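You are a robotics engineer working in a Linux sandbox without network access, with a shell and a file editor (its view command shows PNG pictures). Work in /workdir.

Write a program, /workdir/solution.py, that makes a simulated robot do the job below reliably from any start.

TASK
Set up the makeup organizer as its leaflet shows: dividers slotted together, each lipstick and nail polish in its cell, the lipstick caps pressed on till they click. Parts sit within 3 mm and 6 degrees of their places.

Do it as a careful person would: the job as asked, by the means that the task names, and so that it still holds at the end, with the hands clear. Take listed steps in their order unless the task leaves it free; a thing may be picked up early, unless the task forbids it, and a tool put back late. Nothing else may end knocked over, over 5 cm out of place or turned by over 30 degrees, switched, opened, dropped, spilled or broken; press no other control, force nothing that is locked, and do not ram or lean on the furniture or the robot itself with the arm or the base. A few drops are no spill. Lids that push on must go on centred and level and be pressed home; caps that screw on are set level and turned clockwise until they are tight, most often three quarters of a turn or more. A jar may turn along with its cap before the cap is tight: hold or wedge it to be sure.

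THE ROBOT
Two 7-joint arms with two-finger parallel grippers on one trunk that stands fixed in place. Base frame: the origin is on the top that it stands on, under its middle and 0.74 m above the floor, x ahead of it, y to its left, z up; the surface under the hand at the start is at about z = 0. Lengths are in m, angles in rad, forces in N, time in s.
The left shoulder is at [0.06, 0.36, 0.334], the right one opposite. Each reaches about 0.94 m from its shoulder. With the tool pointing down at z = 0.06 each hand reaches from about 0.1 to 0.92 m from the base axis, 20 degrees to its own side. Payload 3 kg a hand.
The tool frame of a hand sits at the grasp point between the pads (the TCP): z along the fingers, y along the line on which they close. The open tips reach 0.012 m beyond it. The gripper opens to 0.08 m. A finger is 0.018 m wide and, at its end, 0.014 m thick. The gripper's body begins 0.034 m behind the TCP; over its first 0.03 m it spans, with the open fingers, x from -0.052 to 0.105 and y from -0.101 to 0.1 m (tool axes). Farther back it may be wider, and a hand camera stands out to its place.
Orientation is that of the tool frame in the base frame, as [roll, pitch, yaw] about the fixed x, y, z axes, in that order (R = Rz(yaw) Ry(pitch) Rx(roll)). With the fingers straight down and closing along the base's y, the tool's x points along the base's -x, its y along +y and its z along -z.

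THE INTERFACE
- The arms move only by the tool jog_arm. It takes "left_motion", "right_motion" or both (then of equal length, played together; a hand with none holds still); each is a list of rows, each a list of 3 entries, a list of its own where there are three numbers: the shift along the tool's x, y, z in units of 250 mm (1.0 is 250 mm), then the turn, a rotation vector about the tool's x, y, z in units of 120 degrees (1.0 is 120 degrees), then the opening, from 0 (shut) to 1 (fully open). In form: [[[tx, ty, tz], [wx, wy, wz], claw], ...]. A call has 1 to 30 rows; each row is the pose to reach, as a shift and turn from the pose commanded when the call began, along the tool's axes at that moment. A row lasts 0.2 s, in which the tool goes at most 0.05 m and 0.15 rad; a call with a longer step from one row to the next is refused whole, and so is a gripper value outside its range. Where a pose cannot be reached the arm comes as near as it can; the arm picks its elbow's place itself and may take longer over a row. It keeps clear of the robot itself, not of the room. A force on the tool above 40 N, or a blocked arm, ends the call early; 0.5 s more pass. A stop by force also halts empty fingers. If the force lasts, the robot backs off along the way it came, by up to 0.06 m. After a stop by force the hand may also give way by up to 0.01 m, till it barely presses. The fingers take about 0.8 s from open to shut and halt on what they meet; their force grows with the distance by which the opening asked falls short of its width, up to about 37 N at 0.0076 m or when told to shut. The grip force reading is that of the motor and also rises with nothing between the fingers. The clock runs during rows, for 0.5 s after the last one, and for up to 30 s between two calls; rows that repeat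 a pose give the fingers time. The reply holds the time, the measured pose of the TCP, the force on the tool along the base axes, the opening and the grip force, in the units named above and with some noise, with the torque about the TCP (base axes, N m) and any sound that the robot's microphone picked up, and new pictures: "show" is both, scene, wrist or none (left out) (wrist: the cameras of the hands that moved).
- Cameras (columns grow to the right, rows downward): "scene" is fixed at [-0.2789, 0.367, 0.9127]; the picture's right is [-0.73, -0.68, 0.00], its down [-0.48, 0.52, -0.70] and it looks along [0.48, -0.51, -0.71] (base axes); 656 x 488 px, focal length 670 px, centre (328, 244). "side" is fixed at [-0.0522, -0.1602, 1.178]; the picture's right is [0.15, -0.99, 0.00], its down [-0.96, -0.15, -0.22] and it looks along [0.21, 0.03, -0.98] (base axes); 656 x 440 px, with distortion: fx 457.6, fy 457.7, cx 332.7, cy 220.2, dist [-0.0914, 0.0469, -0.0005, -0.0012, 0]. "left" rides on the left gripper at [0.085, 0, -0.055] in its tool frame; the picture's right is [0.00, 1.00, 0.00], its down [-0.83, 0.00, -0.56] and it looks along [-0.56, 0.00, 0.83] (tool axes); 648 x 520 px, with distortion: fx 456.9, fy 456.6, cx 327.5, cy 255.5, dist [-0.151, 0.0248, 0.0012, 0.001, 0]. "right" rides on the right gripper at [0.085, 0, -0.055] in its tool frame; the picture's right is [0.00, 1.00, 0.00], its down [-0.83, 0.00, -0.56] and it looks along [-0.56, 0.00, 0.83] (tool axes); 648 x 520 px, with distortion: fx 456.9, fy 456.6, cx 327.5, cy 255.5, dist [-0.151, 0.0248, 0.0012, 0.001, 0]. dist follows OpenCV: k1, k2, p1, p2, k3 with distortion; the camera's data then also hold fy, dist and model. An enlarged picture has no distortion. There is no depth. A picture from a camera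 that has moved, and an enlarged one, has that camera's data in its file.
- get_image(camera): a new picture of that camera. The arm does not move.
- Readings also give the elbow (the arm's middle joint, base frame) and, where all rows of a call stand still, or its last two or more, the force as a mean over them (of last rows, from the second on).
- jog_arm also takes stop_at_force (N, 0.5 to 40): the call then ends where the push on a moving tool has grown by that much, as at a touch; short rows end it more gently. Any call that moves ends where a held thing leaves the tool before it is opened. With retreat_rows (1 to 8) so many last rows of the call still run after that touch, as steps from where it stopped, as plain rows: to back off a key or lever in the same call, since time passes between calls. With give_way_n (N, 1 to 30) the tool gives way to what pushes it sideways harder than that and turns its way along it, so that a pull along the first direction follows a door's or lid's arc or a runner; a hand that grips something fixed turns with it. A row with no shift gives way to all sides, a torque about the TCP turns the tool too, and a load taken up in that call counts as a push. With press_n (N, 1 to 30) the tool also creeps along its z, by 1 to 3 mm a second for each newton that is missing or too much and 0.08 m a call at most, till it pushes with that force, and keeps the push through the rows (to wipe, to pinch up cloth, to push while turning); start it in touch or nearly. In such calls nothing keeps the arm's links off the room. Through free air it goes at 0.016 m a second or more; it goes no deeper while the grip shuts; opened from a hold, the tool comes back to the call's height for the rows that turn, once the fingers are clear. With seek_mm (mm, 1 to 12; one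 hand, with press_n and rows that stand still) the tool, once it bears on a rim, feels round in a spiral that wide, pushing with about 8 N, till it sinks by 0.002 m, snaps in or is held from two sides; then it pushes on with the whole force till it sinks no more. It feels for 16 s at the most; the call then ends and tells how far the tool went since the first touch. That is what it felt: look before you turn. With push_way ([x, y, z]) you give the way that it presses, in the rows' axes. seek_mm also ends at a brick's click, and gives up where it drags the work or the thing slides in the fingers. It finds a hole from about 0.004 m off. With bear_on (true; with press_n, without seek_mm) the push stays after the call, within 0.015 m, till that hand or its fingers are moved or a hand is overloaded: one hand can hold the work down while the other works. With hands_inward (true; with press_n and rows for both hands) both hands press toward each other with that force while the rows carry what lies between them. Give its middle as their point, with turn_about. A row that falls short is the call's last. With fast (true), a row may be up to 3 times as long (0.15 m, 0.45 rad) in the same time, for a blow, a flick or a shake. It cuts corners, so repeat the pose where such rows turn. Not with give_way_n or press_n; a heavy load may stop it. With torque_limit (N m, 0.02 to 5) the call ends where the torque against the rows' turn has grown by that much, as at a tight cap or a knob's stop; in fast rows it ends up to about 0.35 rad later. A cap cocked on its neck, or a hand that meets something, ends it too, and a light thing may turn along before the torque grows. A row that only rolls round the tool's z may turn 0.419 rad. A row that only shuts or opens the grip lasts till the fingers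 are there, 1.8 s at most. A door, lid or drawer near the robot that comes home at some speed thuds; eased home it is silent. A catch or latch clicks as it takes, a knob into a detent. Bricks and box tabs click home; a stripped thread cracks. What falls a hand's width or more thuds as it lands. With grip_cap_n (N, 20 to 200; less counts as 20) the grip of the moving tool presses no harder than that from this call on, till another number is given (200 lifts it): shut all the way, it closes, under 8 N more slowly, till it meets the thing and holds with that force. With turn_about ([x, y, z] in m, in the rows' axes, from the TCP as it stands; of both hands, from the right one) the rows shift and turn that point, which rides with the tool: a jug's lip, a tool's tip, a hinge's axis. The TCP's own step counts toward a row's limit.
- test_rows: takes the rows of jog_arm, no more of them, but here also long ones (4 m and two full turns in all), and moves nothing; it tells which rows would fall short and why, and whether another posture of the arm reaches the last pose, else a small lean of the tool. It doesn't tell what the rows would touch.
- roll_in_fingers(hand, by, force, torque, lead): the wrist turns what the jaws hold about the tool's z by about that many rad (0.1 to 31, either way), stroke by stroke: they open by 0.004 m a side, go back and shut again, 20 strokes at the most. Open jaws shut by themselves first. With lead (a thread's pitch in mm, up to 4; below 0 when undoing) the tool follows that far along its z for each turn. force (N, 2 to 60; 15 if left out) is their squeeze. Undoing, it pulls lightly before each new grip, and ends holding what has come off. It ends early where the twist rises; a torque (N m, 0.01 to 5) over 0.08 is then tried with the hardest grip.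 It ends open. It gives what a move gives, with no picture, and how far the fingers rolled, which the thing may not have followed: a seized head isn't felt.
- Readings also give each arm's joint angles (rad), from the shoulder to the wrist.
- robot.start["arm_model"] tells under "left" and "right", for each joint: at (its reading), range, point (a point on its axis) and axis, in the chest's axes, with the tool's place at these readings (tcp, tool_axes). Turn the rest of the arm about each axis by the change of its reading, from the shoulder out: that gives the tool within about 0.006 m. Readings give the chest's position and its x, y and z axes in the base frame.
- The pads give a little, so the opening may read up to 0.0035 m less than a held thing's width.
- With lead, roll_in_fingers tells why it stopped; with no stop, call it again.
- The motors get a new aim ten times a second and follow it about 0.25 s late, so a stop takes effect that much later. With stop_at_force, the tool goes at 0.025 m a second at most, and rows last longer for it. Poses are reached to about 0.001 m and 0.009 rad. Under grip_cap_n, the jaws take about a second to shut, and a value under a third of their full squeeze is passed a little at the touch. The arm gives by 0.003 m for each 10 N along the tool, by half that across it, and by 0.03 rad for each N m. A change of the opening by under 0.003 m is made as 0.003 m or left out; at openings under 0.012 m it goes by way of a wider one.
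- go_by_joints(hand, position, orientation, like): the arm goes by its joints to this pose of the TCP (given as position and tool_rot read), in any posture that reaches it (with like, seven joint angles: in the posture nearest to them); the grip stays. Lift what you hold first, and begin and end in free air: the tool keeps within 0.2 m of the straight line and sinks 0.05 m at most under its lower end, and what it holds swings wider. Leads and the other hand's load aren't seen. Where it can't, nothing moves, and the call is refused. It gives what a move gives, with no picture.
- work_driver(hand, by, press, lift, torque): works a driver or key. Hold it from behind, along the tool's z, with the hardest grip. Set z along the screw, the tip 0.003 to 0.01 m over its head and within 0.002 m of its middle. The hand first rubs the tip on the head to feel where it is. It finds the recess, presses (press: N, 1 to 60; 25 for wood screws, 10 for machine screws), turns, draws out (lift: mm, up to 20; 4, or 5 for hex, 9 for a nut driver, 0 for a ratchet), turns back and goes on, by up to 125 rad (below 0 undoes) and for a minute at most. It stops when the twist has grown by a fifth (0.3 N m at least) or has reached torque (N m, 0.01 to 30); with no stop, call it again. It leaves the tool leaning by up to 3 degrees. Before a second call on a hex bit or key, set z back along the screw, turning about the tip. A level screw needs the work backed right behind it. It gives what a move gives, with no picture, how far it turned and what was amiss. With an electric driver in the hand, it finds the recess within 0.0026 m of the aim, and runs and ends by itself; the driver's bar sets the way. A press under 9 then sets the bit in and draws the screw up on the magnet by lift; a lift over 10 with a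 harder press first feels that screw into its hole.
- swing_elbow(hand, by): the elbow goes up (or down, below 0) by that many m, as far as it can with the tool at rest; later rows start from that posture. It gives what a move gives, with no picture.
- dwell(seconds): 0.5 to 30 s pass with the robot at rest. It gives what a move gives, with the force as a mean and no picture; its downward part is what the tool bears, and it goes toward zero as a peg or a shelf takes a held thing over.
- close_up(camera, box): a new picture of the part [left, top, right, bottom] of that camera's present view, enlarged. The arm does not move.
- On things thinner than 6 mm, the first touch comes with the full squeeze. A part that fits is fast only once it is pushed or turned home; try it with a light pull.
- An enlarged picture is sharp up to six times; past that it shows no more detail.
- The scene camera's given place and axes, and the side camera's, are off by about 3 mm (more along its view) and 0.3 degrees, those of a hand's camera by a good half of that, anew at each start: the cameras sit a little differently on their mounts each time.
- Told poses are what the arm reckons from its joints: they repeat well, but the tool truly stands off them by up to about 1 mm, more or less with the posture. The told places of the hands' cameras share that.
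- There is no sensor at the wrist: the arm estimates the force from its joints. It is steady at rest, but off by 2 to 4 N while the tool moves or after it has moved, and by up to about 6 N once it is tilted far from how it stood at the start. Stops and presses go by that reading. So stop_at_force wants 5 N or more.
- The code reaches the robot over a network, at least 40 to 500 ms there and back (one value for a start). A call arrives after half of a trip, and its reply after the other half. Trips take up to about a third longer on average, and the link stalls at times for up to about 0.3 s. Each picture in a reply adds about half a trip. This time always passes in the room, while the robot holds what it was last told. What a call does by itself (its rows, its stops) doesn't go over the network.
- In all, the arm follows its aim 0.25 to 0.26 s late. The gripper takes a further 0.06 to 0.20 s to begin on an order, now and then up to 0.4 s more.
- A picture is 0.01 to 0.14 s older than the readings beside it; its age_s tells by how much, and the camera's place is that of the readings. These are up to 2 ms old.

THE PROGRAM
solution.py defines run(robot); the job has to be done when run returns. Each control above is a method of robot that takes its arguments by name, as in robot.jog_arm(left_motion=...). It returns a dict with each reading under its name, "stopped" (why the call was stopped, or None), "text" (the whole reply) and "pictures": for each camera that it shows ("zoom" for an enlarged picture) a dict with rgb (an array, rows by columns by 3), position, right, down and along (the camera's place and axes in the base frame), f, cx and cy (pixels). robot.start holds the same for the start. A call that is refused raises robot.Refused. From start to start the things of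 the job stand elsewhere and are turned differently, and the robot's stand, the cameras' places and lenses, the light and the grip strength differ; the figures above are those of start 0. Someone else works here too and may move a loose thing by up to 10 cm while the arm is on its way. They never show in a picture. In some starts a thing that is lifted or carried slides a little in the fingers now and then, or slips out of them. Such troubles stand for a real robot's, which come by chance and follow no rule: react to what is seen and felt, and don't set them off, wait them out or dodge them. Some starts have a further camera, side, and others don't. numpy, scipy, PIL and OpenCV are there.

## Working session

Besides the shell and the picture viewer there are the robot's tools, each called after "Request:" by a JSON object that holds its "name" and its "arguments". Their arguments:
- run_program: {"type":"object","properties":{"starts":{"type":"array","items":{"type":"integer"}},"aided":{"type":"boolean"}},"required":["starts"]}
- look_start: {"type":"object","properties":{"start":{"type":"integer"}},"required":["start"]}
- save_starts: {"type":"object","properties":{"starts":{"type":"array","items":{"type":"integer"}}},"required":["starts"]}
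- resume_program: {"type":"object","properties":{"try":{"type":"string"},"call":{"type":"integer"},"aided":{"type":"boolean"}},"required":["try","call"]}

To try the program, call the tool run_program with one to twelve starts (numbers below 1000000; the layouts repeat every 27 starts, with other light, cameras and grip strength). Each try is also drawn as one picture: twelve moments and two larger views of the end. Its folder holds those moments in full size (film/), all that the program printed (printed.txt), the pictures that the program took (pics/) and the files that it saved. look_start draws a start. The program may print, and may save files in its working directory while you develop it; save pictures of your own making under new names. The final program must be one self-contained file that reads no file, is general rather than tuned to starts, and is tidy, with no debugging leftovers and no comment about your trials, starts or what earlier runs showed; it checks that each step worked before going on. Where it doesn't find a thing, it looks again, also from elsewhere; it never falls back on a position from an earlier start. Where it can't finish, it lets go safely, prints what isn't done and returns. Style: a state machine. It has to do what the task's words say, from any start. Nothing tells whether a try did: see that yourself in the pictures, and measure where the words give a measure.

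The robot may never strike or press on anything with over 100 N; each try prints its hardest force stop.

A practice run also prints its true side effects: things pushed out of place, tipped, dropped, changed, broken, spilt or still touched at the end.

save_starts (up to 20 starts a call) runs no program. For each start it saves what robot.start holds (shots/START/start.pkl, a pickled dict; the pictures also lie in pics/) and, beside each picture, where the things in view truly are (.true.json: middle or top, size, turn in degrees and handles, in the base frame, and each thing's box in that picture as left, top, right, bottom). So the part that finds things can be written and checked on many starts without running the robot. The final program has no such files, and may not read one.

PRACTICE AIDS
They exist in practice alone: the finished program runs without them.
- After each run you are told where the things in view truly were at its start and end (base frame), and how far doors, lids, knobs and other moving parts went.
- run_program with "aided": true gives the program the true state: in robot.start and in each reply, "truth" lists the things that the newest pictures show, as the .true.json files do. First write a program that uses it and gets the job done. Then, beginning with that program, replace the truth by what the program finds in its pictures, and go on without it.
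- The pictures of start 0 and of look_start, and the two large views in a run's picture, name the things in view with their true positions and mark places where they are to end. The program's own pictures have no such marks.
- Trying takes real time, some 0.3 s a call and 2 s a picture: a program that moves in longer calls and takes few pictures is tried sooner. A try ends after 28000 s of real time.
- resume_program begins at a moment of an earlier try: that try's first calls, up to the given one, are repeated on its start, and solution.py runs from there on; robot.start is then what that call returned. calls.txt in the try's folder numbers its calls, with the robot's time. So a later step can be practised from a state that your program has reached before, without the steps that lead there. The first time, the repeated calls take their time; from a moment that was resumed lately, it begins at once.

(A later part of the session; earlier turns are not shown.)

```bash
cd /workdir/dev; cat src/f_find.py src/g_plan.py
```

```text
# ---------------------------------------------------------------- finding the things

ON_TABLE = (4 * MM, 4 * MM, 0.6 * MM, 0.2 * DEG, 0.2 * DEG, 4 * DEG)
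IN_TRAY = (0.6 * MM, 0.6 * MM, 0.3 * MM, 0.2 * DEG, 0.2 * DEG, 0.7 * DEG)
UNCALIBRATED = np.repeat([5 * MM, 1 * DEG], 3)
CLEAR_LIKENESS, FAIR_LIKENESS, POOR_LIKENESS = 0.6, 0.33, 0.1
SHARP_FIT, FAIR_FIT = 0.72, 0.42
IN_HAND = (0.3 * MM, 0.4 * MM, 0.3 * MM, 0.3 * DEG, 0.25 * DEG)
SLIPPED = (0.6 * MM, 0.4 * MM, 0.7 * MM, 0.3 * DEG, 1 * DEG)
SLIPS = sorted((0.012 * slide + 0.02 * abs(across) + 0.006 * abs(swing), slide * MM, across * MM, swing * DEG)
               for slide in (0, 2, 4, 6, 8.5, 11) for across in (0, -2, 2)
               for swing in (0, -3, 3, -6, 6, -10, 10, -15, 15, -20, 20, -26, 26))
RACK_SLOTS = [shift(y=y * MM, z=SEAT[RACK]) for y in (60, 20, -20, -60)]


def showing(thing, views):
    """The views that hold some of a thing, those with the most of it first."""
    counts = [view.shows(thing.skin[::7]).sum() for view in views]
    return [views[k] for k in np.argsort(counts, kind="stable")[::-1] if counts[k]]


class Table:
    """Everything on the table, kept up to date with the pictures."""

    def __init__(self):
        self.leaflet, self.tray, self.rack = Thing(LEAFLET), Thing(TRAY), Thing(RACK)
        dividers = [Thing(LONG), Thing(SHORT), Thing(SHORT), Thing(SHORT)]
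        for divider, slot in zip(dividers, RACK_SLOTS):
            divider.base, divider.local = self.rack, slot
        self.parts = dividers + [Thing(kind, None if kind == CAP else colour)
                                 for kind in (POLISH, LIPSTICK, CAP) for colour in COLOURS]

    @property
    def things(self):
        return [self.leaflet, self.tray, self.rack] + self.parts

    def known(self, *but):
        return [thing for thing in self.things if thing.pose is not None and thing not in but]

    def lost(self):
        return [thing for thing in self.things if thing.local is None]

    def riders(self, base):
        return [thing for thing in self.parts if thing.base is base]

    def update(self, views):
        """Check all that is believed against new views, and look for what is lost or has come into view."""
        unseen = [thing for thing in self.things
                  if thing.pose is not None and thing.base is None and not self.review(thing, views)]
        for thing in self.lost():
            self.find(thing, views)
        for thing in unseen:
            if thing in self.parts:
                self.find_moved(thing, views)

    def review(self, thing, views):
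        """Follow a thing that is not quite where it was, or give it up for lost. Tells whether it was in view."""
        views = showing(thing, views)
        likeness, sights = judge(thing, views, self.known(thing))
        if sights < 0.4:
            return False
        if likeness < FAIR_LIKENESS:
            believed = thing.pose
            better, sights = self.settle(thing, views, 8 * MM)
            if better < max(FAIR_LIKENESS, likeness + 0.15) or sights < 0.4:
                thing.pose = believed
                if likeness < POOR_LIKENESS:
                    thing.lose()
        return True

    def measure(self, thing, views):
        """Measure a thing that rests near its believed pose. Tells the share of its edges that were found."""
        thing.level()
        start, others, best = thing.pose, self.known(thing), (0.0, 0.0, thing.pose)
        if thing.base is self.tray and not thing.is_round and views:
            support = fit_edges(thing, views, others, IN_TRAY, reach=1 * MM)
            best, thing.pose = (support + 0.15, support, start), start
            if thing.is_divider or support > 0.5:
                return support
        reach = max(2.5 * MM, 0.04 * thing.shape.radius)
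        for x, y in ((0, 0), (0, 1), (0, -1), (1, 0), (-1, 0)) if views else ():
            thing.pose = shift(*rot(Z, heading(start[:3, X])) @ (x * reach, y * reach, 0)) @ start
            support = fit_edges(thing, views, others, ON_TABLE, reach=reach)
            best = max(best, (support - 0.04 * abs(x + y), support, thing.pose), key=lambda fit: fit[0])
            if best[0] > SHARP_FIT:
                break
        _, support, thing.pose = best
        return support

    def measure_held(self, thing, view):
        """Measure how a thing sits in the fingers, where it may have swung or slid. Tells how sharp the fit is."""
        tool, others = thing.base.pose, self.known(thing)
        down = -tool[Z, :3] * (1, 0, 1)
        frame = tool @ turn(Y, math.atan2(thing.hold[X, Z], thing.hold[Z, Z]))
        spin = (0.4 if thing.is_divider else 2) * DEG
        thing.local = thing.hold
        support = fit_edges(thing, [view], others, (*IN_HAND, spin), frame, 1 * MM)
        best = (support + 0.08, support, thing.local)
        for doubt, slide, across, swing in SLIPS if thing.is_divider or support < SHARP_FIT else ():
            if best[0] > 0.88 - doubt:
                break
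            thing.local = shift(*down * slide + np.cross(down, (0, across, 0))) @ turn(Y, swing) @ thing.hold
            support = fit_edges(thing, [view], others, (*SLIPPED, spin), frame, 1.5 * MM)
            best = max(best, (support - doubt, support, thing.local), key=lambda fit: fit[0])
        score, support, thing.local = best
        if score <= support:
            thing.hold = thing.local
        return support

    def find_mouth(self, cap, view):
        """Turn a cap's pose the right way round: its open end is a dark disc in a bright ring."""
        length = cap.shape.bounds[1, Z]
        facing = unit(view.eye - cap.middle) @ cap.pose[:3, Z]
        rings = apply(cap.pose @ shift(z=length * (facing > 0)),
                      np.multiply.outer((2 * MM, 4 * MM, 6 * MM, 10.3 * MM), rot(Z, CIRCLE)[..., X]))
        ways = rings[-1] - view.eye
        in_sight = view.shows(rings[-1]) & (cast_all(self.known(cap), view.eye, unit(ways))[0] > norm(ways) - 3 * MM)
        if abs(facing) > 0.35 and in_sight.mean() > 0.8:
            light = sample(view.tones, view.project(rings))[..., 0] ** 2
            if (np.median(light[:-1]) < 0.62 * np.median(light[-1])) == (facing > 0):
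                cap.pose = cap.pose @ shift(z=length) @ turn(Y, math.pi)
            cap.mouth_known = True

    def find_front(self, views):
        """Turn the tray's pose the right way round, by its label and its slots."""
        tray, others, fits = self.tray, self.known(self.tray), []
        for pose in tray.spun((0, 180)):
            fits.append([0, pose])
            for view in views:
                tray.pose = pose
                fits[-1][0] += fit_edges(tray, [view], others, UNCALIBRATED, reach=5 * MM)
        tray.pose = max(fits, key=lambda fit: fit[0])[1]

    def settle(self, thing, views, reach):
        """Measure a thing that may be some way from its believed pose, and judge the result."""
        others = self.known(thing)
        spins = [0] if thing.is_round and thing.stands else [0, -4, 4, -8, 8]
        match_colours(thing, views[:3], others, thing.spun(spins), shift_grid(reach, 4))
        self.measure(thing, views)
        return judge(thing, views, others)

    def find(self, thing, views):
        if thing is self.leaflet:
            return self.find_leaflet(views)
        whole = thing.with_riders(self.riders(thing)) if self.riders(thing) else thing
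        thing.pose = self.search(whole, views, self.patches(thing, views), FAIR_LIKENESS)
        if thing is self.tray and thing.pose is not None and thing.last_seen is not None:
            thing.pose = max(thing.spun((0, 180)), key=lambda pose: pose[:3, X] @ thing.last_seen[:3, X])
        thing.mouth_known = False
        return thing.pose is not None

    def find_moved(self, thing, views):
        believed = thing.pose
        patches = [patch for patch in self.patches(thing, views) if norm(patch[0] - thing.middle) < 0.13]
        thing.pose = None
        found = self.search(thing, views, patches, 0.5)
        thing.pose = believed if found is None else found
        thing.mouth_known &= found is None

    def find_leaflet(self, views):
        leaflet = self.leaflet
        leaflet.pose = shift(0.5, 0, 0) @ turn(Y, 30 * DEG)
        for reach, count, turns in ((0.3, 12, (-10, 0, 10)), (0.03, 5, range(-9, 10, 3)), (0.006, 3, (-1, 0, 1))):
            match_colours(leaflet, views, [], leaflet.spun(turns), shift_grid(reach, count), 25)
        fit_edges(leaflet, views, [], ON_TABLE, reach=8 * MM)
        likeness, sights = judge(leaflet, views, [])
        if likeness < FAIR_LIKENESS or sights < 0.3:
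            leaflet.pose = None
        return leaflet.pose is not None

    def patches(self, thing, views):
        """Places on the mat with a thing's colour and no known thing to account for it, the widest first."""
        material, stride, found = thing.shape.materials[0], 3, []
        alike = [other for other in self.known() if other.kind in (LEAFLET, RACK, LONG, SHORT)
                 or material in other.shape.materials or material in (WOOD, DARK_WOOD)]
        for view in views:
            coloured = view.shares[material][::stride, ::stride] > 128
            mask = np.zeros(coloured.shape, np.uint8)
            region = view.free == view.FAR if thing.kind == CAP else view.over_mat
            rows, columns = np.nonzero(coloured & region[::stride, ::stride])
            pixels = np.column_stack([columns, rows]) * stride
            for offset in ((0, 0), (4, 4), (-4, -4), (4, -4), (-4, 4)):
                pixels = pixels[cast_all(alike, view.eye, view.rays(pixels + offset))[1] == MAT]
            mask[pixels[:, 1] // stride, pixels[:, 0] // stride] = 1
            mask = cv2.morphologyEx(mask, cv2.MORPH_CLOSE, np.ones((3, 3)))
            _, _, stats, centres = cv2.connectedComponentsWithStats(mask)
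            places = view.at_height(centres[1:] * stride, min(thing.shape.middle[Z], 0.025))
            areas = stats[1:, cv2.CC_STAT_AREA] * (stride * view.pixel_size(places)) ** 2
            found += [(area, place, view) for area, place in zip(areas / thing.shape.radius ** 2, places)
                      if 0.04 < area < 8 and (WORK_LOW < place[:2]).all() and (place[:2] < WORK_HIGH).all()]
        return [patch[1:] for patch in sorted(found, key=lambda patch: -patch[0])]

    def search(self, thing, views, patches, least):
        """The pose near one of the patches at which the thing agrees best with the views, or None."""
        others, radius = self.known(), thing.shape.radius
        best = (least, None)
        for poses, (place, view) in itertools.product(thing.resting_poses(), patches[:5]):
            seeing = [view] + [other for other in views if other is not view and other.shows(place)[0]]
            match_colours(thing, seeing[:2], others, [shift(*place[:2]) @ pose for pose in poses],
                          shift_grid(0.55 * radius, 6), 25 if radius < 0.06 else 41)
            likeness, sights = self.settle(thing, seeing, 0.12 * radius)
            if likeness > best[0] and sights > 0.55:
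                best = (likeness, thing.pose)
                if likeness > CLEAR_LIKENESS:
                    break
        thing.pose = None
        return best[1]


MOUNT_SPREAD = np.repeat([2 * MM, 0.3 * DEG], 3)
POSTURE_SPREAD = np.repeat([0.35 * MM, 0.06 * DEG], 3)


def calibrate(arm, views, table):
    """Work out from views of the tray how a camera sits on its hand. Tells how far the views disagree."""
    tray, others = table.tray, table.known(table.tray)
    tray.level()
    for reach in (5 * MM, 2 * MM):
        start, frame = tray.pose, shift(*tray.middle)
        weights = np.concatenate([MOUNT_SPREAD, (0.01, 0.01, 0.4 * MM, 0.1 * DEG, 0.1 * DEG, 5 * DEG)]) ** -2
        normal, push = np.diag(weights), -weights * np.r_[twist_between(np.eye(4), arm.mount_error), np.zeros(6)]
        sightings = []
        for view in views:
            tray.pose = start
            if fit_edges(tray, [view], others, UNCALIBRATED, reach=reach) > 0.4:
                seen = twist_between(frame, tray.pose @ inverse(start) @ frame)
                weight = np.linalg.inv(tray.covariance + np.diag(POSTURE_SPREAD ** 2))
                slope = np.hstack([-adjoint(inverse(frame) @ view.pose), np.eye(6)])
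                normal, push = normal + slope.T @ weight @ slope, push + slope.T @ weight @ seen
                sightings.append((slope, seen))
        errors = np.linalg.solve(normal, push)
        arm.mount_error = arm.mount_error @ twist_pose(errors[:6])
        tray.pose = frame @ twist_pose(errors[6:]) @ inverse(frame) @ start
    if len(sightings) < max(4, len(views) - 1):
        return np.inf
    return max(norm((slope @ errors - seen)[:2]) for slope, seen in sightings)


# ---------------------------------------------------------------- where the parts belong, and how to get them there

COLUMNS = dict(zip(COLOURS, (-60, -20, 20, 60)))
CAP_SEAT, CAP_LOOSE = 35.8 * MM, 10 * MM
TOLERANCE = {LONG: (2.2 * MM, 3 * DEG), SHORT: (2.2 * MM, 4 * DEG), LIPSTICK: (2.3 * MM, 4 * DEG),
             POLISH: (2.9 * MM, 5 * DEG), CAP: (9 * MM, 10 * DEG)}


class Place:
    """A place in the tray, whose label is at -y. A cap's place is on the lipstick in that cell."""

    def __init__(self, table, kind, colour, x, y, yaws):
        self.table, self.kind, self.colour = table, kind, colour
        self.local, self.yaws = shift(x * MM, y * MM, SEAT[TRAY]), yaws
        self.parts = [part for part in table.parts if part.kind == kind and part.colour in (None, colour)]
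        self.lipstick = next((part for part in table.parts
                              if kind == CAP and (part.kind, part.colour) == (LIPSTICK, colour)), None)
        self.release_height = CAP_LOOSE if kind == CAP else 0
        self.name = "cap of the " + self.lipstick.name if kind == CAP else self.parts[0].name

    def poses(self):
        seat = self.table.tray.pose @ self.local
        if self.kind == CAP:
            seat = make_pose(apply(self.lipstick.pose, (0, 0, CAP_SEAT)), seat[:3, :3])
        return [seat @ turn(Z, yaw) for yaw in self.yaws]

    def filled(self):
        """A stand-in for what will be in this place."""
        thing = Thing(CAPPED if self.kind == CAP else self.kind, self.colour)
        thing.pose = self.table.tray.pose @ self.local @ turn(Z, self.yaws[0])
        return thing

    def nearest_pose(self, thing):
        """The pose in this place that a thing gets to with the least turn."""
        pose = min(self.poses(), key=lambda pose: norm(twist_between(pose, thing.pose)[3:]))
        return pose @ turn(Z, twist_between(pose, thing.pose)[5]) if thing.is_round else pose

    def miss(self, thing):
        """How far a thing is from this place: its middle in metres, and its turn in radians."""
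        pose = self.nearest_pose(thing)
        return norm(thing.middle - apply(pose, thing.shape.middle)), norm(twist_between(pose, thing.pose)[3:])

    def occupant(self):
        tray = self.table.tray
        if tray.pose is None or (self.kind == CAP and self.lipstick.base is not tray):
            return None
        return next((part for part in self.parts if part.base is tray and part in self.table.parts
                     and (np.array(self.miss(part)) < TOLERANCE[self.kind]).all()), None)

    def is_done(self):
        return self.lipstick.kind == CAPPED if self.kind == CAP else self.occupant() is not None


def leaflet_places(table):
    """The places in the order of the leaflet's steps."""
    return ([Place(table, LONG, None, 0, -4, (0, math.pi))]
            + [Place(table, SHORT, None, x, 0, (math.pi / 2,)) for x in (0, -40, 40)]
            + [Place(table, LIPSTICK, colour, x, -20, CIRCLE) for colour, x in COLUMNS.items()]
            + [Place(table, CAP, colour, x, -20, CIRCLE) for colour, x in COLUMNS.items()]
            + [Place(table, POLISH, colour, x, 16, CIRCLE[::6]) for colour, x in COLUMNS.items()])


HOVER = 0.085
PITCHES = np.radians([0, 12, -12, 25, -25, 38, -38, 46, 52])
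RELEASE_PLAY = 7 * MM
TABLE_MARGIN = 2.5 * MM
EASY_POSTURE, AWKWARD_POSTURE = 0.25, 2.2

# Where the fingers may take each kind: towards the camera and up from the foot, the width there (all mm), the cost.
GRIPS = {LONG: [(20, 28, 4, 0), (-20, 28, 4, 0.6), (58, 28, 4, 0.8)], SHORT: [(-18, 28, 4, 0), (18, 28, 4, 0.5)],
         LIPSTICK: [(0, 53, 17.8, 0), (0, 29, 23.6, 0.3)], POLISH: [(0, 65, 17.4, 0), (0, 53, 17.4, 0.3)],
         CAPPED: [(0, 63, 24, 0), (0, 29, 24, 0.3)],
         CAP: [(0, 27, 23.7, 0), (0, 17, 23.7, 0.2), (0, 7, 23.7, 0.4)]}
END_GRIP = (0, 17.3, 34.6, 0.8)

Grasp = collections.namedtuple("Grasp", "cost thing pose hold width opening")
Reach = collections.namedtuple("Reach", "cost arm pose joints")
Pick = collections.namedtuple("Pick", "cost grasp reach")


def tightness(gap):
    return 80 * max(0, 0.009 - gap)


def tilt(pose):
    """The angle between a tool and straight down."""
    return math.acos(np.clip(-pose[Z, Z], -1, 1))


def around(balls, point, distance=0.3):
    return balls[norm(balls[:, :3] - point) < distance + balls[:, 3]]


def grip_frames(thing):
    """The most upright tool poses that take a thing, each with the width and the cost."""
    pose, found = thing.pose, []
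    if thing.is_divider:
        lines = [side * pose[:3, Y] for side in (-1, 1) if abs(pose[Z, Y]) < 0.75]
    elif abs(pose[Z, Z]) > 0.995:
        lines = rot(Z, CIRCLE + heading(pose[:3, X]))[..., X]
    else:
        lines = [side * unit(np.cross(pose[:3, Z], (0, 0, 1))) for side in (-1, 1)]
    grips = list(itertools.product(lines, GRIPS[thing.kind]))
    if thing.kind == CAP and not thing.stands:
        grips += [(side * pose[:3, Z], END_GRIP) for side in (-1, 1)]
    for closing, (x, z, width, cost) in grips:
        down = unit(closing * closing[Z] - (0, 0, 1))
        axes = np.column_stack([np.cross(closing, down), closing, down])
        side = np.sign(axes[:, X] @ pose[:3, X])
        found.append((make_pose(apply(pose, (side * x * MM, 0, z * MM)), axes), width * MM, cost))
    return found


class Planner:
    """Chooses how to take a thing and where to let go of it. It holds for one state of the table."""

    def __init__(self, room, shunned):
        self.room, self.table, self.shunned = room, room.table, shunned
        self.reaches, self.puts = {}, {}

    def reach(self, arm, pose):
        """How an arm comes straight down to a tool pose, or None."""
        key = (arm.name, *pose.round(3).ravel())
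        if key not in self.reaches:
            self.reaches[key] = self.room.best_posture(arm, [above(pose, HOVER), pose], shun=self.shunned)
        return self.reaches[key] and Reach(self.reaches[key][0], arm, pose, self.reaches[key][1])

    def grasps(self, thing, obstacles=None):
        """The grasps that the surroundings leave room for, the best first."""
        room, own, found = self.room, thing.balls(), []
        balls = around(room.obstacles() if obstacles is None else obstacles, thing.middle)
        for (frame, width, cost), pitch in itertools.product(grip_frames(thing), PITCHES):
            pose = frame @ turn(Y, pitch)
            rise = max(0, TABLE_MARGIN - room.hand_height(pose, width + 0.02))
            pose = above(pose, rise)
            if rise > 6.5 * MM or box_gap(hand_boxes(width + 3 * MM), pose, own) < 0.8 * MM:
                continue
            gap, opening = max((room.hand_gap(pose, width + play, balls), width + play) for play in (0.009, 0.018))
            hold = inverse(pose) @ thing.pose
            if thing.is_round:
                by_ends = abs(hold[Y, Z]) > 0.7
                hold = hold @ turn(Z, heading(hold[Z, :3]) if by_ends else heading(hold[Y, :3]) - math.pi / 2)
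            if gap > 2 * MM:
                found.append(Grasp(cost + 0.5 * abs(pitch) + tightness(gap), thing, pose, hold, width, opening))
        return sorted(found, key=lambda grasp: grasp.cost)

    def picks(self, grasps, bound=lambda: np.inf):
        """The grasps that an arm can reach, for as long as they may cost less than the bound."""
        for grasp in grasps:
            if grasp.cost + EASY_POSTURE > bound():
                return
            for arm in self.room.arms:
                reach = self.reach(arm, grasp.pose)
                if reach and grasp.cost + reach.cost < bound():
                    yield Pick(grasp.cost + reach.cost, grasp, reach)

    def can_take(self, thing, obstacles):
        return any(True for _ in self.picks(self.grasps(thing, obstacles)))

    def put(self, arm, grasp, goals, least_gap):
        """The easiest way to bring a held thing to one of the goals, or None."""
        room, opening, options, best = self.room, grasp.width + RELEASE_PLAY, [], None
        poses = [goal @ inverse(grasp.hold) for goal in goals]
        if tilt(poses[0]) > 55 * DEG or room.hand_height(poses[0], opening) < TABLE_MARGIN - 1 * MM:
            return None
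        balls = around(room.obstacles(grasp.thing), goals[0][:3, 3])
        for pose in poses:
            gap = room.hand_gap(pose, opening, balls)
            if gap > least_gap:
                options.append((tightness(gap) + tilt(pose), pose))
        for cost, pose in sorted(options, key=lambda option: option[0]):
            if best and cost + EASY_POSTURE > best.cost:
                break
            reach = self.reach(arm, pose)
            if reach and (best is None or cost + reach.cost < best.cost):
                best = reach._replace(cost=cost + reach.cost)
        return best

    def put_in(self, arm, grasp, place):
        key = (arm.name, place, *grasp.hold.round(3).ravel())
        if key not in self.puts:
            goals = [above(pose, place.release_height) for pose in place.poses()]
            self.puts[key] = self.put(arm, grasp, goals, 1.2 * MM)
        return self.puts[key]

    def direct_pick(self, things, place, good_enough=0.0):
        """The best pick from which one of the things can go straight to the place, or None."""
        best = Pick(np.inf, None, None)
        grasps = sorted((grasp for thing in things for grasp in self.grasps(thing)), key=lambda grasp: grasp.cost)
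        grasps = [grasp for grasp in grasps if tilt(place.poses()[0] @ inverse(grasp.hold)) < 55 * DEG]
        for pick in self.picks(grasps, lambda: best.cost - EASY_POSTURE if best.cost > good_enough else 0):
            put = self.put_in(pick.reach.arm, pick.grasp, place)
            if put and pick.cost + put.cost < best.cost:
                best = pick._replace(cost=pick.cost + put.cost)
        return best if best.grasp else None

    def free_spots(self, thing):
        """Open places on the table, the best first."""
        spots = np.array([(x, y) for x in np.arange(0.2, 0.58, 0.025) for y in np.arange(-0.55, 0.4, 0.025)])
        balls = self.room.obstacles(thing)
        balls = balls[balls[:, Z] < 0.2][::5]
        space = np.array([(norm(balls[:, :2] - spot) - balls[:, 3]).min() for spot in spots]) - thing.shape.radius
        score = np.minimum(space, 0.08) - 0.08 * norm(spots - (0.36, -0.05))
        score[space < 0.015] = -np.inf
        found = []
        while len(found) < 5 and np.isfinite(score.max()):
            found.append(spots[score.argmax()])
            score[norm(spots - found[-1]) < 0.12] = -np.inf
        return found

    def set_downs(self, arm, grasp):
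        """Ways to put a held thing down on an open place: standing if it can be, else lying in one of many turns."""
        thing = grasp.thing
        ways = [np.eye(4)] if thing.kind != CAP or thing.mouth_known else []
        if not thing.is_divider:
            axes = (Y,) if thing.is_round else (Y, X)
            ways += [turn(axis, side * math.pi / 2) for axis in axes for side in (-1, 1)]
        for way, spot in itertools.product(ways, self.free_spots(thing)):
            goals = [shift(*spot) @ thing.set_down(turn(Z, yaw) @ way) for yaw in CIRCLE]
            groups = [goals] if way[Z, Z] > 0.5 else [goals[k:k + 3] for k in range(0, len(goals), 3)]
            yield from filter(None, (self.put(arm, grasp, group, 4 * MM) for group in groups))

    def put_aside(self, arm, grasp, place):
        """Where to put down a thing that cannot go to its place as it is held, and how much that helps (0 to 2)."""
        thing, best = grasp.thing, (-np.inf, None)
        believed = thing.base, thing.local
        for put in itertools.islice(self.set_downs(arm, grasp), 16):
            thing.put_on(None, put.pose @ grasp.hold)
            pick = place and self.direct_pick([thing], place, 2 * AWKWARD_POSTURE)
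            if pick or place is None:
                use = 2 - 0.2 * max(0, pick.cost - 2 * AWKWARD_POSTURE) if pick else 2
            else:
                use = int(best[0] < 1 and (thing.pose[Z, Z] > 0.95 or self.can_stand_up(thing)))
            thing.base, thing.local = believed
            best = max(best, (use - 0.4 * max(0, put.cost - AWKWARD_POSTURE), put), key=lambda option: option[0])
            if best[0] == 2:
                break
        return best

    def can_stand_up(self, thing):
        return any(True for _ in self.picks([grasp for grasp in self.grasps(thing) if self.stands_up(grasp)]))

    def stands_up(self, grasp):
        return self.room.hand_height(inverse(grasp.hold), grasp.opening) > TABLE_MARGIN - 1 * MM

    def relay_pick(self, things, place):
        """The best pick from which one of the things can be put down where it is easier to take, or None."""
        best, tried = (-99, None), collections.Counter()
        grasps = [grasp._replace(cost=grasp.cost + (0 if self.stands_up(grasp) else 1.5))
                  for thing in things for grasp in self.grasps(thing)]
        picks = list(itertools.islice(self.picks(sorted(grasps, key=lambda grasp: grasp.cost)), 40))
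        for pick in sorted(picks, key=lambda pick: pick.cost):
            sort = (pick.reach.arm, round(pick.grasp.hold[Z, Z], 1), round(pick.grasp.hold[X, Z], 1))
            tried[sort] += 1
            if tried[sort] == 1 and len(tried) <= 5:
                best = max(best, (self.put_aside(pick.reach.arm, pick.grasp, place)[0], pick), key=lambda b: b[0])
                if best[0] == 2:
                    break
        return best[1]

    def clearing_pick(self, things):
        """A pick that takes away a part that stands in the way of one of the things, or None."""
        pairs = [(norm(part.middle - thing.middle), thing, part) for thing in things for part in self.table.parts
                 if part is not thing and part.base is None and part.pose is not None]
        for must_free in (True, False):
            for distance, thing, part in sorted(pairs, key=lambda pair: pair[0]):
                if distance < 0.13 and (not must_free or self.can_take(thing, self.room.obstacles(part))):
                    pick = self.relay_pick([part], None)
                    if pick:
                        return pick
        return None

    def early_pick(self, places):
        """A pick that brings out into the open a part that could not be taken once the tray is full, or None."""
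        loose = [part for part in self.table.parts if part.base is None]
        later = np.concatenate([self.room.obstacles(*loose)] + [place.filled().balls() for place in places])
        for part in loose:
            if not self.can_take(part, later):
                pick = self.relay_pick([part], None) or self.clearing_pick([part])
                if pick:
                    return pick
        return None
```

```bash
cd /workdir/dev; cat src/h_job.py
```

```text
# ---------------------------------------------------------------- the job

OVERVIEW = [(0.4, 0.22), (0.15, -0.04), (0.45, -0.1), (0.3, -0.3), (0.2, -0.56), (0.55, -0.55)]
SEARCH_GRID = np.array([(x, y) for x in (0.1, 0.33, 0.56) for y in (-0.7, -0.42, -0.14, 0.14, 0.42)])
CALIBRATION_VIEWS = [(0.17, 0, 0), (0.33, 34, 90), (0.2, 60, 180), (0.2, -12, 270), (0.3, 62, 0), (0.17, 34, 180),
                     (0.3, -8, 90)]
FAST, SLOW, CREEP = 15 * MM, 3 * MM, 1 * MM
ENTRY, RIM, FINGER_TIP = 34 * MM, 22.7 * MM, 12 * MM
NUDGES = [(0, 0), (-0.8, 0), (0.8, 0), (0, 0.8), (0, -0.8), (-1.7, 0), (1.7, 0)]
TRAY_HALVES = [[(x, -0.044, 0), (x + 0.09, 0.044, 0.06)] for x in (-0.09, 0)]
MOST_SETBACKS, MOST_REPEATS, MOST_PICKS = 60, 12, 10


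def is_large(change):
    return norm(change[:3]) > 15 * MM or norm(change[3:]) > 12 * DEG


class Job:
    """A state machine: each state is a method that does one step and returns the next state."""

    def __init__(self, robot):
        self.table = Table()
        self.driver = Driver(robot, self.table)
        self.room = self.driver.room
        self.places = leaflet_places(self.table)
        self.place = self.arm = self.grasp = self.target = self.view = None
        self.setbacks, self.picks, self.examinations = (collections.Counter() for _ in range(3))
        self.troubles = (Setback, robot.Refused)
        self.misses = 0
        self.inspected = False

    def run(self):
        state = self.survey
        while state:
            try:
                state = state()
            except self.troubles as setback:
                print("setback:", setback)
                self.setbacks[str(setback)] += 1
                hopeless = self.setbacks.total() > MOST_SETBACKS or self.setbacks[str(setback)] > MOST_REPEATS
                state = self.give_up if hopeless else self.recover

    # ---- looking

    def planner(self):
        return Planner(self.room, self.driver.shunned)

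    def look(self, arm):
        self.view = self.driver.picture(arm)
        self.table.update([self.view])
        return self.view

    def view_of(self, point, distance, arms, pitches=(34, 22, 46, 10), yaws=CIRCLE[::2]):
        """Bring a camera to look at a point and take a picture, or return None."""
        balls, options = self.room.obstacles(), []
        for rank, pitch in enumerate(pitches):
            for arm, yaw in itertools.product(arms, yaws):
                pose = viewing_pose(point, distance, yaw, pitch * DEG)
                if min(self.room.hand_gap(pose, FULL_OPENING, balls), self.room.hand_height(pose, 0) - 0.04) > 0.02:
                    found = self.room.best_posture(arm, [pose], shun=self.driver.shunned)
                    if found:
                        options.append((found[0] + 0.3 * rank + 0.1 * abs(found[1] - arm.joints).max(), arm, found[1]))
            if any(option[0] < 0.3 * rank + 0.6 for option in options):
                break
        for _, arm, joints in sorted(options, key=lambda option: option[0])[:3]:
            if self.driver.try_to_bring(arm, joints):
                return self.driver.picture(arm)
        return None

    def survey(self):
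        left, right = self.driver.arms
        for arm in self.driver.arms:
            self.driver.jog(arm, above(arm.aim, max(0, 0.35 - arm.pose[Z, 3])))
        views = [self.view_of((x, y, 0), 0.46, [left if y > -0.2 else right]) for x, y in OVERVIEW]
        self.table.update([view for view in views if view])
        return self.choose

    def calibrate(self):
        tray = self.table.tray
        arm = next(arm for arm in self.driver.arms[::-1] if not arm.calibrated)
        views = [self.view_of(tray.middle, distance, [arm], (pitch, (pitch + 34) / 2),
                              heading(tray.pose[:3, X]) + np.radians([yaw, yaw - 35, yaw + 35]))
                 for distance, pitch, yaw in CALIBRATION_VIEWS]
        views = [view for view in views if view]
        self.table.find_front(views)
        arm.calibrated = calibrate(arm, views, self.table) < 1.8 * MM
        if not arm.calibrated:
            arm.mount_error = np.eye(4)
            self.table.update(views[-1:])
            raise Setback("the views of the tray disagree")
        return self.choose

    def search(self):
        """Look for what is lost, near where it was first, and each time from other places and with other turns."""
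        random = np.random.default_rng(self.setbacks.total())
        near = [thing.last_seen[:2, 3] for thing in self.table.lost() if thing.last_seen is not None]
        spots = sorted(SEARCH_GRID + random.uniform(-0.06, 0.06, SEARCH_GRID.shape),
                       key=lambda spot: norm(spot - (near[0] if near else OVERVIEW[2])))
        for x, y in near + spots:
            view = self.view_of((x, y, 0), 0.42, self.driver.arms, yaws=random.choice(CIRCLE, 7, replace=False))
            if view:
                self.table.update([view])
            if not self.table.lost():
                return self.choose
        raise Setback("not found: " + ", ".join(thing.name for thing in self.table.lost()))

    def examine(self):
        """Look at one end of a cap, to learn which is the open one. Where that fails twice, move it into the open."""
        cap = self.unexamined_caps()[0]
        self.examinations[cap] += 1
        if self.examinations[cap] > 2:
            del self.examinations[cap]
            planner = self.planner()
            pick = planner.relay_pick([cap], None) or planner.clearing_pick([cap])
            if pick:
                return self.begin(pick, None)
            cap.lose()
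            raise Setback("a cap can be neither seen nor taken")
        view = self.view_of(cap.middle, 0.19, self.driver.arms, (-4, 6, -14),
                            heading(cap.pose[:3, Z]) + np.radians([0, 180, 25, -25, 155, -155]))
        if view:
            self.table.update([view])
            if self.confirm(cap, [view]):
                self.table.find_mouth(cap, view)
            if cap.mouth_known:
                del self.examinations[cap]
            else:
                self.driver.shunned.append((view.arm.name, view.arm.joints))
        return self.choose

    def unexamined_caps(self):
        return [part for part in self.table.parts if part.kind == CAP and not part.mouth_known]

    def confirm(self, thing, views):
        """Measure a resting thing. Tells whether the views show it; it is lost if they show that it is not there."""
        table, believed = self.table, thing.pose
        if believed is not None:
            if table.measure(thing, views) > FAIR_FIT:
                return True
            likeness, sights = table.settle(thing, views, 6 * MM)
            if likeness > FAIR_LIKENESS and sights > 0.15:
                return True
            thing.pose = believed
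            if judge(thing, views, table.known(thing))[1] < 0.3:
                return False
            thing.lose()
        raise Setback("the %s is not where it was" % thing.name)

    def look_closely(self, arm, thing):
        """Measure a resting thing, after what it rests on, from where the hand is. Tells whether it was seen."""
        view = self.look(arm)
        if thing.base is not None:
            self.confirm(thing.base, [view])
        return self.confirm(thing, [view]) and self.confirm(thing, [self.driver.close_up(view, thing.skin)])

    def look_at_load(self, view):
        arm = view.arm
        self.table.measure_held(arm.load, self.driver.close_up(view, arm.load.skin))

    # ---- one part

    def choose(self):
        table = self.table
        if table.lost():
            return self.search
        if not all(arm.calibrated for arm in self.driver.arms):
            return self.calibrate
        self.place = place = next((place for place in self.places if not place.is_done()), None)
        if self.arm and self.arm.load:
            self.place = place if place and self.arm.load in place.parts else None
            return self.carry
        for self.place in self.places:
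            if self.place.kind == CAP and self.place.occupant():
                return self.press
        self.place, placed = place, [other.occupant() for other in self.places]
        if not self.inspected and (place is None or any(part not in placed for part in table.riders(table.tray))):
            return self.inspect
        if place is None:
            return self.finish
        if place.kind == CAP and self.unexamined_caps():
            return self.examine
        things = [part for part in place.parts if part in table.parts and part not in placed]
        return self.begin(*self.next_pick(things, place))

    def begin(self, pick, place):
        if self.picks[pick.grasp.thing] >= MOST_PICKS:
            raise Setback("the %s has been taken too often" % pick.grasp.thing.name)
        self.arm, self.grasp, self.target, self.place = pick.reach.arm, pick.grasp, pick.reach, place
        return self.approach

    def next_pick(self, things, place):
        """What to take next, and the place that it is for: None if it only has to be moved aside."""
        planner = self.planner()
        if place.kind == LIPSTICK:
            pick = planner.early_pick(self.places)
            if pick and self.picks[pick.grasp.thing] < 2:
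                return pick, None
        pick = planner.direct_pick(things, place) or planner.relay_pick(things, place)
        if pick:
            return pick, place
        pick = planner.clearing_pick(things)
        if pick:
            return pick, None
        raise Setback("no way to take the " + things[0].name)

    def approach(self):
        """Come down to the part in two stages, and aim anew at each."""
        driver, table, arm, grasp, thing = self.driver, self.table, self.arm, self.grasp, self.grasp.thing
        grip = inverse(thing.pose) @ grasp.pose
        driver.set_opening(arm, grasp.opening)
        driver.bring(arm, self.target.joints)
        pose, low = grasp.pose, thing.balls()[:, Z].max() + 12 * MM - self.room.hand_height(grasp.pose, 0)
        for height in (min(max(low, 35 * MM), HOVER), None):
            if not self.look_closely(arm, thing) and not height:
                driver.shunned.append((arm.name, self.target.joints))
                raise Setback("the %s could not be seen" % thing.name)
            for other in table.known(table.leaflet, thing):
                if height and other.base is None and norm(other.middle - thing.middle) < 0.1:
                    table.measure(other, showing(other, [self.view]))
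            change, pose = twist_between(pose, thing.pose @ grip), thing.pose @ grip
            if (is_large(change) or (thing.kind == CAP and self.place and not thing.mouth_known)
                    or self.room.hand_gap(pose, grasp.opening, self.room.obstacles()) < 1.2 * MM):
                raise Setback("things near the %s have moved" % thing.name)
            driver.jog(arm, above(pose, arm.aim[Z, 3] - pose[Z, 3]), FAST)
            if height and not driver.feel(arm, above(pose, height), SLOW, 12):
                raise Setback("the hand met something above the " + thing.name)
        self.grasp = grasp._replace(pose=pose)
        return self.take

    def take(self):
        driver, arm, grasp, thing = self.driver, self.arm, self.grasp, self.grasp.thing
        if not driver.feel(arm, grasp.pose, SLOW, 12):
            driver.shunned.append((arm.name, self.target.joints))
            raise Setback("the hand met something on its way to the " + thing.name)
        driver.set_opening(arm, 0)
        if not max(grasp.width - 4.5 * MM, 0.6 * MM) < arm.gap < grasp.width + 2 * MM:
            driver.set_opening(arm, grasp.opening)
            raise Setback("the fingers did not close on the " + thing.name)
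        miss = twist_between(arm.pose, grasp.pose)
        thing.base = arm
        thing.local = thing.hold = twist_pose(miss * (1, 0, 1, 0, 1, 0)) @ grasp.hold
        arm.load, arm.held_gap, self.misses, self.inspected = thing, arm.gap, 0, False
        self.picks[thing] += 1
        self.rise(arm)
        return self.carry

    def rise(self, arm):
        start = arm.aim
        self.driver.jog(arm, above(start, 30 * MM), SLOW)
        self.driver.jog(arm, above(start, HOVER), FAST)

    def carry(self):
        arm, place, thing = self.arm, self.place, self.arm.load
        self.look_at_load(self.driver.picture(arm))
        planner, self.grasp = self.planner(), self.grasp._replace(hold=thing.hold)
        keep_trying = thing.is_divider or self.misses < len(NUDGES)
        self.target = place and keep_trying and planner.put_in(arm, self.grasp, place)
        state = self.insert if self.target else self.set_down
        self.target = self.target or planner.put_aside(arm, self.grasp, place)[1]
        if self.target is None:
            raise Setback("no way to put down the " + thing.name)
        self.driver.bring(arm, self.target.joints)
        return state

    def aim_at_place(self, views):
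        """Measure the held thing and its place in more pictures. Gives the tool pose at which it is in place."""
        place, thing, tray = self.place, self.arm.load, self.table.tray
        is_close = bool(views)
        views.append(self.look(self.arm))
        self.confirm(tray, views)
        if is_close:
            foot = apply(place.nearest_pose(thing), thing.shape.skin[thing.shape.skin[:, Z] < 20 * MM])
            views.append(self.driver.close_up(views[-1], np.concatenate([thing.skin, foot])))
            self.table.measure_held(thing, views[-1])
        else:
            self.look_at_load(views[-1])
        if not self.confirm(place.lipstick or tray, views) and is_close:
            raise Setback("the place of the %s could not be seen" % thing.name)
        seat = place.nearest_pose(thing) @ inverse(thing.local)
        if is_large(twist_between(self.target.pose, above(seat, place.release_height))):
            raise Setback("the place of the %s has moved" % thing.name)
        return seat

    def slot_entry(self, seat):
        """Tool poses that dip one end of the long divider into its slot, lay it against the wall, and level it."""
        thing = self.arm.load
        end = np.sign(thing.local[X, X]) * thing.shape.bounds[1, X]
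        corner = seat @ thing.local @ shift(x=end)
        return [corner @ shift(x=np.sign(end) * outward * MM, z=height * MM) @ turn(Y, rise * MM / (2 * end))
                @ shift(x=-end) @ inverse(thing.local)
                for outward, height, rise in ((-1.5, 30, 8), (-1.5, 18, 8), (1.5, 18, 8), (1.5, 18, 0))]

    def insert(self):
        driver, arm, place, thing, views = self.driver, self.arm, self.place, self.arm.load, []
        seat = self.aim_at_place(views)
        driver.jog(arm, above(seat, arm.aim[Z, 3] - seat[Z, 3]), FAST)
        self.misses += 1
        if not driver.feel(arm, above(seat, ENTRY), SLOW, 12):
            raise Setback("the %s met something above the tray" % thing.name)
        seat = self.aim_at_place(views)
        forward = unit(seat[:3, X] * (1, 1, 0))
        along, across = NUDGES[(self.misses - 1) % len(NUDGES)]
        seat = shift(*(along * forward + across * np.cross((0, 0, 1), forward)) * MM) @ seat
        if thing.is_divider:
            self.slot_in(seat)
        else:
            driver.feel(arm, above(seat, ENTRY - 2 * MM), CREEP, 8)
            self.sink(seat, place.release_height or -2.5 * MM, 8)
        goal = place.nearest_pose(thing)
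        left = thing.middle[Z] - apply(goal, thing.shape.middle)[Z]
        print("inserted", thing.name, "left %.1f" % (left * 1e3))
        if left > place.release_height + 2.5 * MM or place.miss(thing)[1] > TOLERANCE[place.kind][1]:
            raise Setback("the %s did not go in" % thing.name)
        self.let_go(self.table.tray, goal if thing.is_divider or place.kind == CAP else thing.pose)
        return self.check

    def sink(self, seat, height, force):
        """Lower the hand gently from where it is aimed to a height over its seat. Tells whether it got there."""
        aim = self.arm.aim
        return self.driver.feel(self.arm, above(aim, seat[Z, 3] + height - aim[Z, 3]), CREEP, force)

    def slot_in(self, seat):
        """Lower a divider into its slots. One that catches at an end swings in the fingers, which a look shows."""
        driver, arm, thing = self.driver, self.arm, self.arm.load
        hold = thing.hold
        if thing.kind == LONG:
            free = all(driver.feel(arm, pose, CREEP, 8) for pose in self.slot_entry(seat))
        else:
            driver.feel(arm, above(seat, ENTRY - 2 * MM), CREEP, 8)
            free = self.sink(seat, RIM - 5 * MM, 8)
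        self.look_at_load(driver.picture(arm))
        if free and thing.hold is hold:
            self.sink(seat, -2.5 * MM, 8)
            if arm.pose[Z, 3] - seat[Z, 3] > 1 * MM:
                self.sink(seat, -5 * MM, 22)
            self.look_at_load(driver.picture(arm))

    def set_down(self):
        arm, thing = self.arm, self.arm.load
        self.look_at_load(self.look(arm))
        pose = self.target.pose
        drop = (pose @ thing.local)[Z, 3] + thing.shape.lowest((pose @ thing.local)[:3, :3])
        pose = above(pose, -drop)
        self.driver.feel(arm, above(pose, 6 * MM), SLOW, 12)
        self.driver.feel(arm, above(pose, -1.5 * MM), CREEP, 6)
        self.let_go(None, thing.pose)
        return self.check

    def let_go(self, base, pose):
        arm = self.arm
        arm.load.put_on(base, pose)
        arm.load = None
        self.driver.set_opening(arm, self.grasp.width + RELEASE_PLAY)
        self.rise(arm)

    def check(self):
        self.look_closely(self.arm, self.grasp.thing)
        return self.choose

    def press(self):
        """Press a cap that sits loosely on its lipstick home with the shut fingers."""
        driver, place, planner = self.driver, self.place, self.planner()
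        cap = place.occupant()
        top = shift(*apply(place.poses()[0], (0, 0, cap.shape.bounds[1, Z] + FINGER_TIP)))
        balls = self.room.obstacles(cap)
        poses = [top @ turn(Z, heading(self.table.tray.pose[:3, X]) + yaw) @ TOOL_DOWN for yaw in CIRCLE[::2]]
        reaches = [planner.reach(arm, pose) for arm in driver.arms for pose in poses
                   if self.room.hand_gap(pose, 0, balls) > 3 * MM]
        if not any(reaches):
            raise Setback("no way to press the " + place.name)
        reach = min(filter(None, reaches), key=lambda reach: reach.cost + (reach.arm is not self.arm))
        arm = self.arm = reach.arm
        self.inspected = False
        driver.set_opening(arm, 0)
        driver.bring(arm, reach.joints)
        self.look_closely(arm, cap)
        pose = make_pose(np.r_[cap.middle[:2], reach.pose[Z, 3]], reach.pose[:3, :3])
        if is_large(twist_between(reach.pose, pose)):
            raise Setback("the %s has moved" % place.name)
        driver.jog(arm, above(pose, HOVER), FAST)
        clicked = driver.feel(arm, above(pose, 14 * MM), SLOW, 12) and self.push_home(pose)
        print("pressed", (arm.pose[Z, 3] - pose[Z, 3]) * 1e3, clicked)
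        self.rise(arm)
        if not clicked:
            raise Setback("the %s did not click" % place.name)
        self.table.parts.remove(cap)
        place.lipstick.become(CAPPED)
        self.look_closely(arm, place.lipstick)
        return self.choose

    def push_home(self, pose):
        """Push down harder step by step, and keep the fingers from drifting sideways. Tells whether it clicked."""
        driver, arm = self.driver, self.arm
        idle = arm.force[Z]
        self.sink(pose, -2 * MM, 5)
        clicked = False
        while arm.aim[Z, 3] > pose[Z, 3] - 14 * MM:
            clicked |= "snap" in driver.reply["text"]
            if arm.force[Z] - idle > (10 if clicked else 31):
                break
            drift = arm.pose[:2, 3] - pose[:2, 3]
            if not driver.jog(arm, shift(*-0.6 * drift, -1.2 * MM) @ arm.aim, pause=1):
                break
        return clicked or "snap" in driver.reply["text"]

    def inspect(self):
        """Measure all that is in the tray from two sides."""
        tray, sightings = self.table.tray, collections.defaultdict(list)
        for side in (math.pi / 2, -math.pi / 2):
            view = self.view_of(tray.middle, 0.22, self.driver.arms, (16, 26, 34),
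                                heading(tray.pose[:3, X]) + side + np.radians([0, -25, 25, -50, 50]))
            if view is None:
                continue
            self.table.update([view])
            self.confirm(tray, [view])
            views = [self.driver.close_up(view, apply(tray.pose, box_corners(np.array([half]))))
                     for half in TRAY_HALVES]
            self.confirm(tray, [view] + views)
            for part in self.table.riders(tray):
                if self.confirm(part, showing(part, views)):
                    sightings[part].append(part.local[:3, 3])
        if not sightings:
            raise Setback("the tray could not be seen")
        for part, places in sightings.items():
            part.local = make_pose(np.mean(places, 0), part.local[:3, :3])
        self.inspected = True
        return self.choose

    def recover(self):
        for arm in self.driver.arms:
            if self.room.hand_height(arm.pose, arm.opening) < 0.09:
                self.rise(arm)
        return self.choose

    def give_up(self):
        """Put down what is held: on an open place if there is a way to one, else right under the hand."""
        arm, self.place = self.arm, None
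        with contextlib.suppress(*self.troubles):
            if arm and arm.load:
                self.carry()
                self.set_down()
        with contextlib.suppress(*self.troubles):
            if arm and arm.load:
                self.driver.feel(arm, above(arm.aim, -arm.aim[Z, 3]), SLOW, 6)
                self.let_go(None, arm.load.pose)
            self.recover()
        return self.finish

    def finish(self):
        for arm in self.driver.arms:
            with contextlib.suppress(*self.troubles):
                self.driver.park(arm)
        for place in self.places:
            if not place.is_done():
                print("not done:", place.name)


def run(robot):
    Job(robot).run()
```

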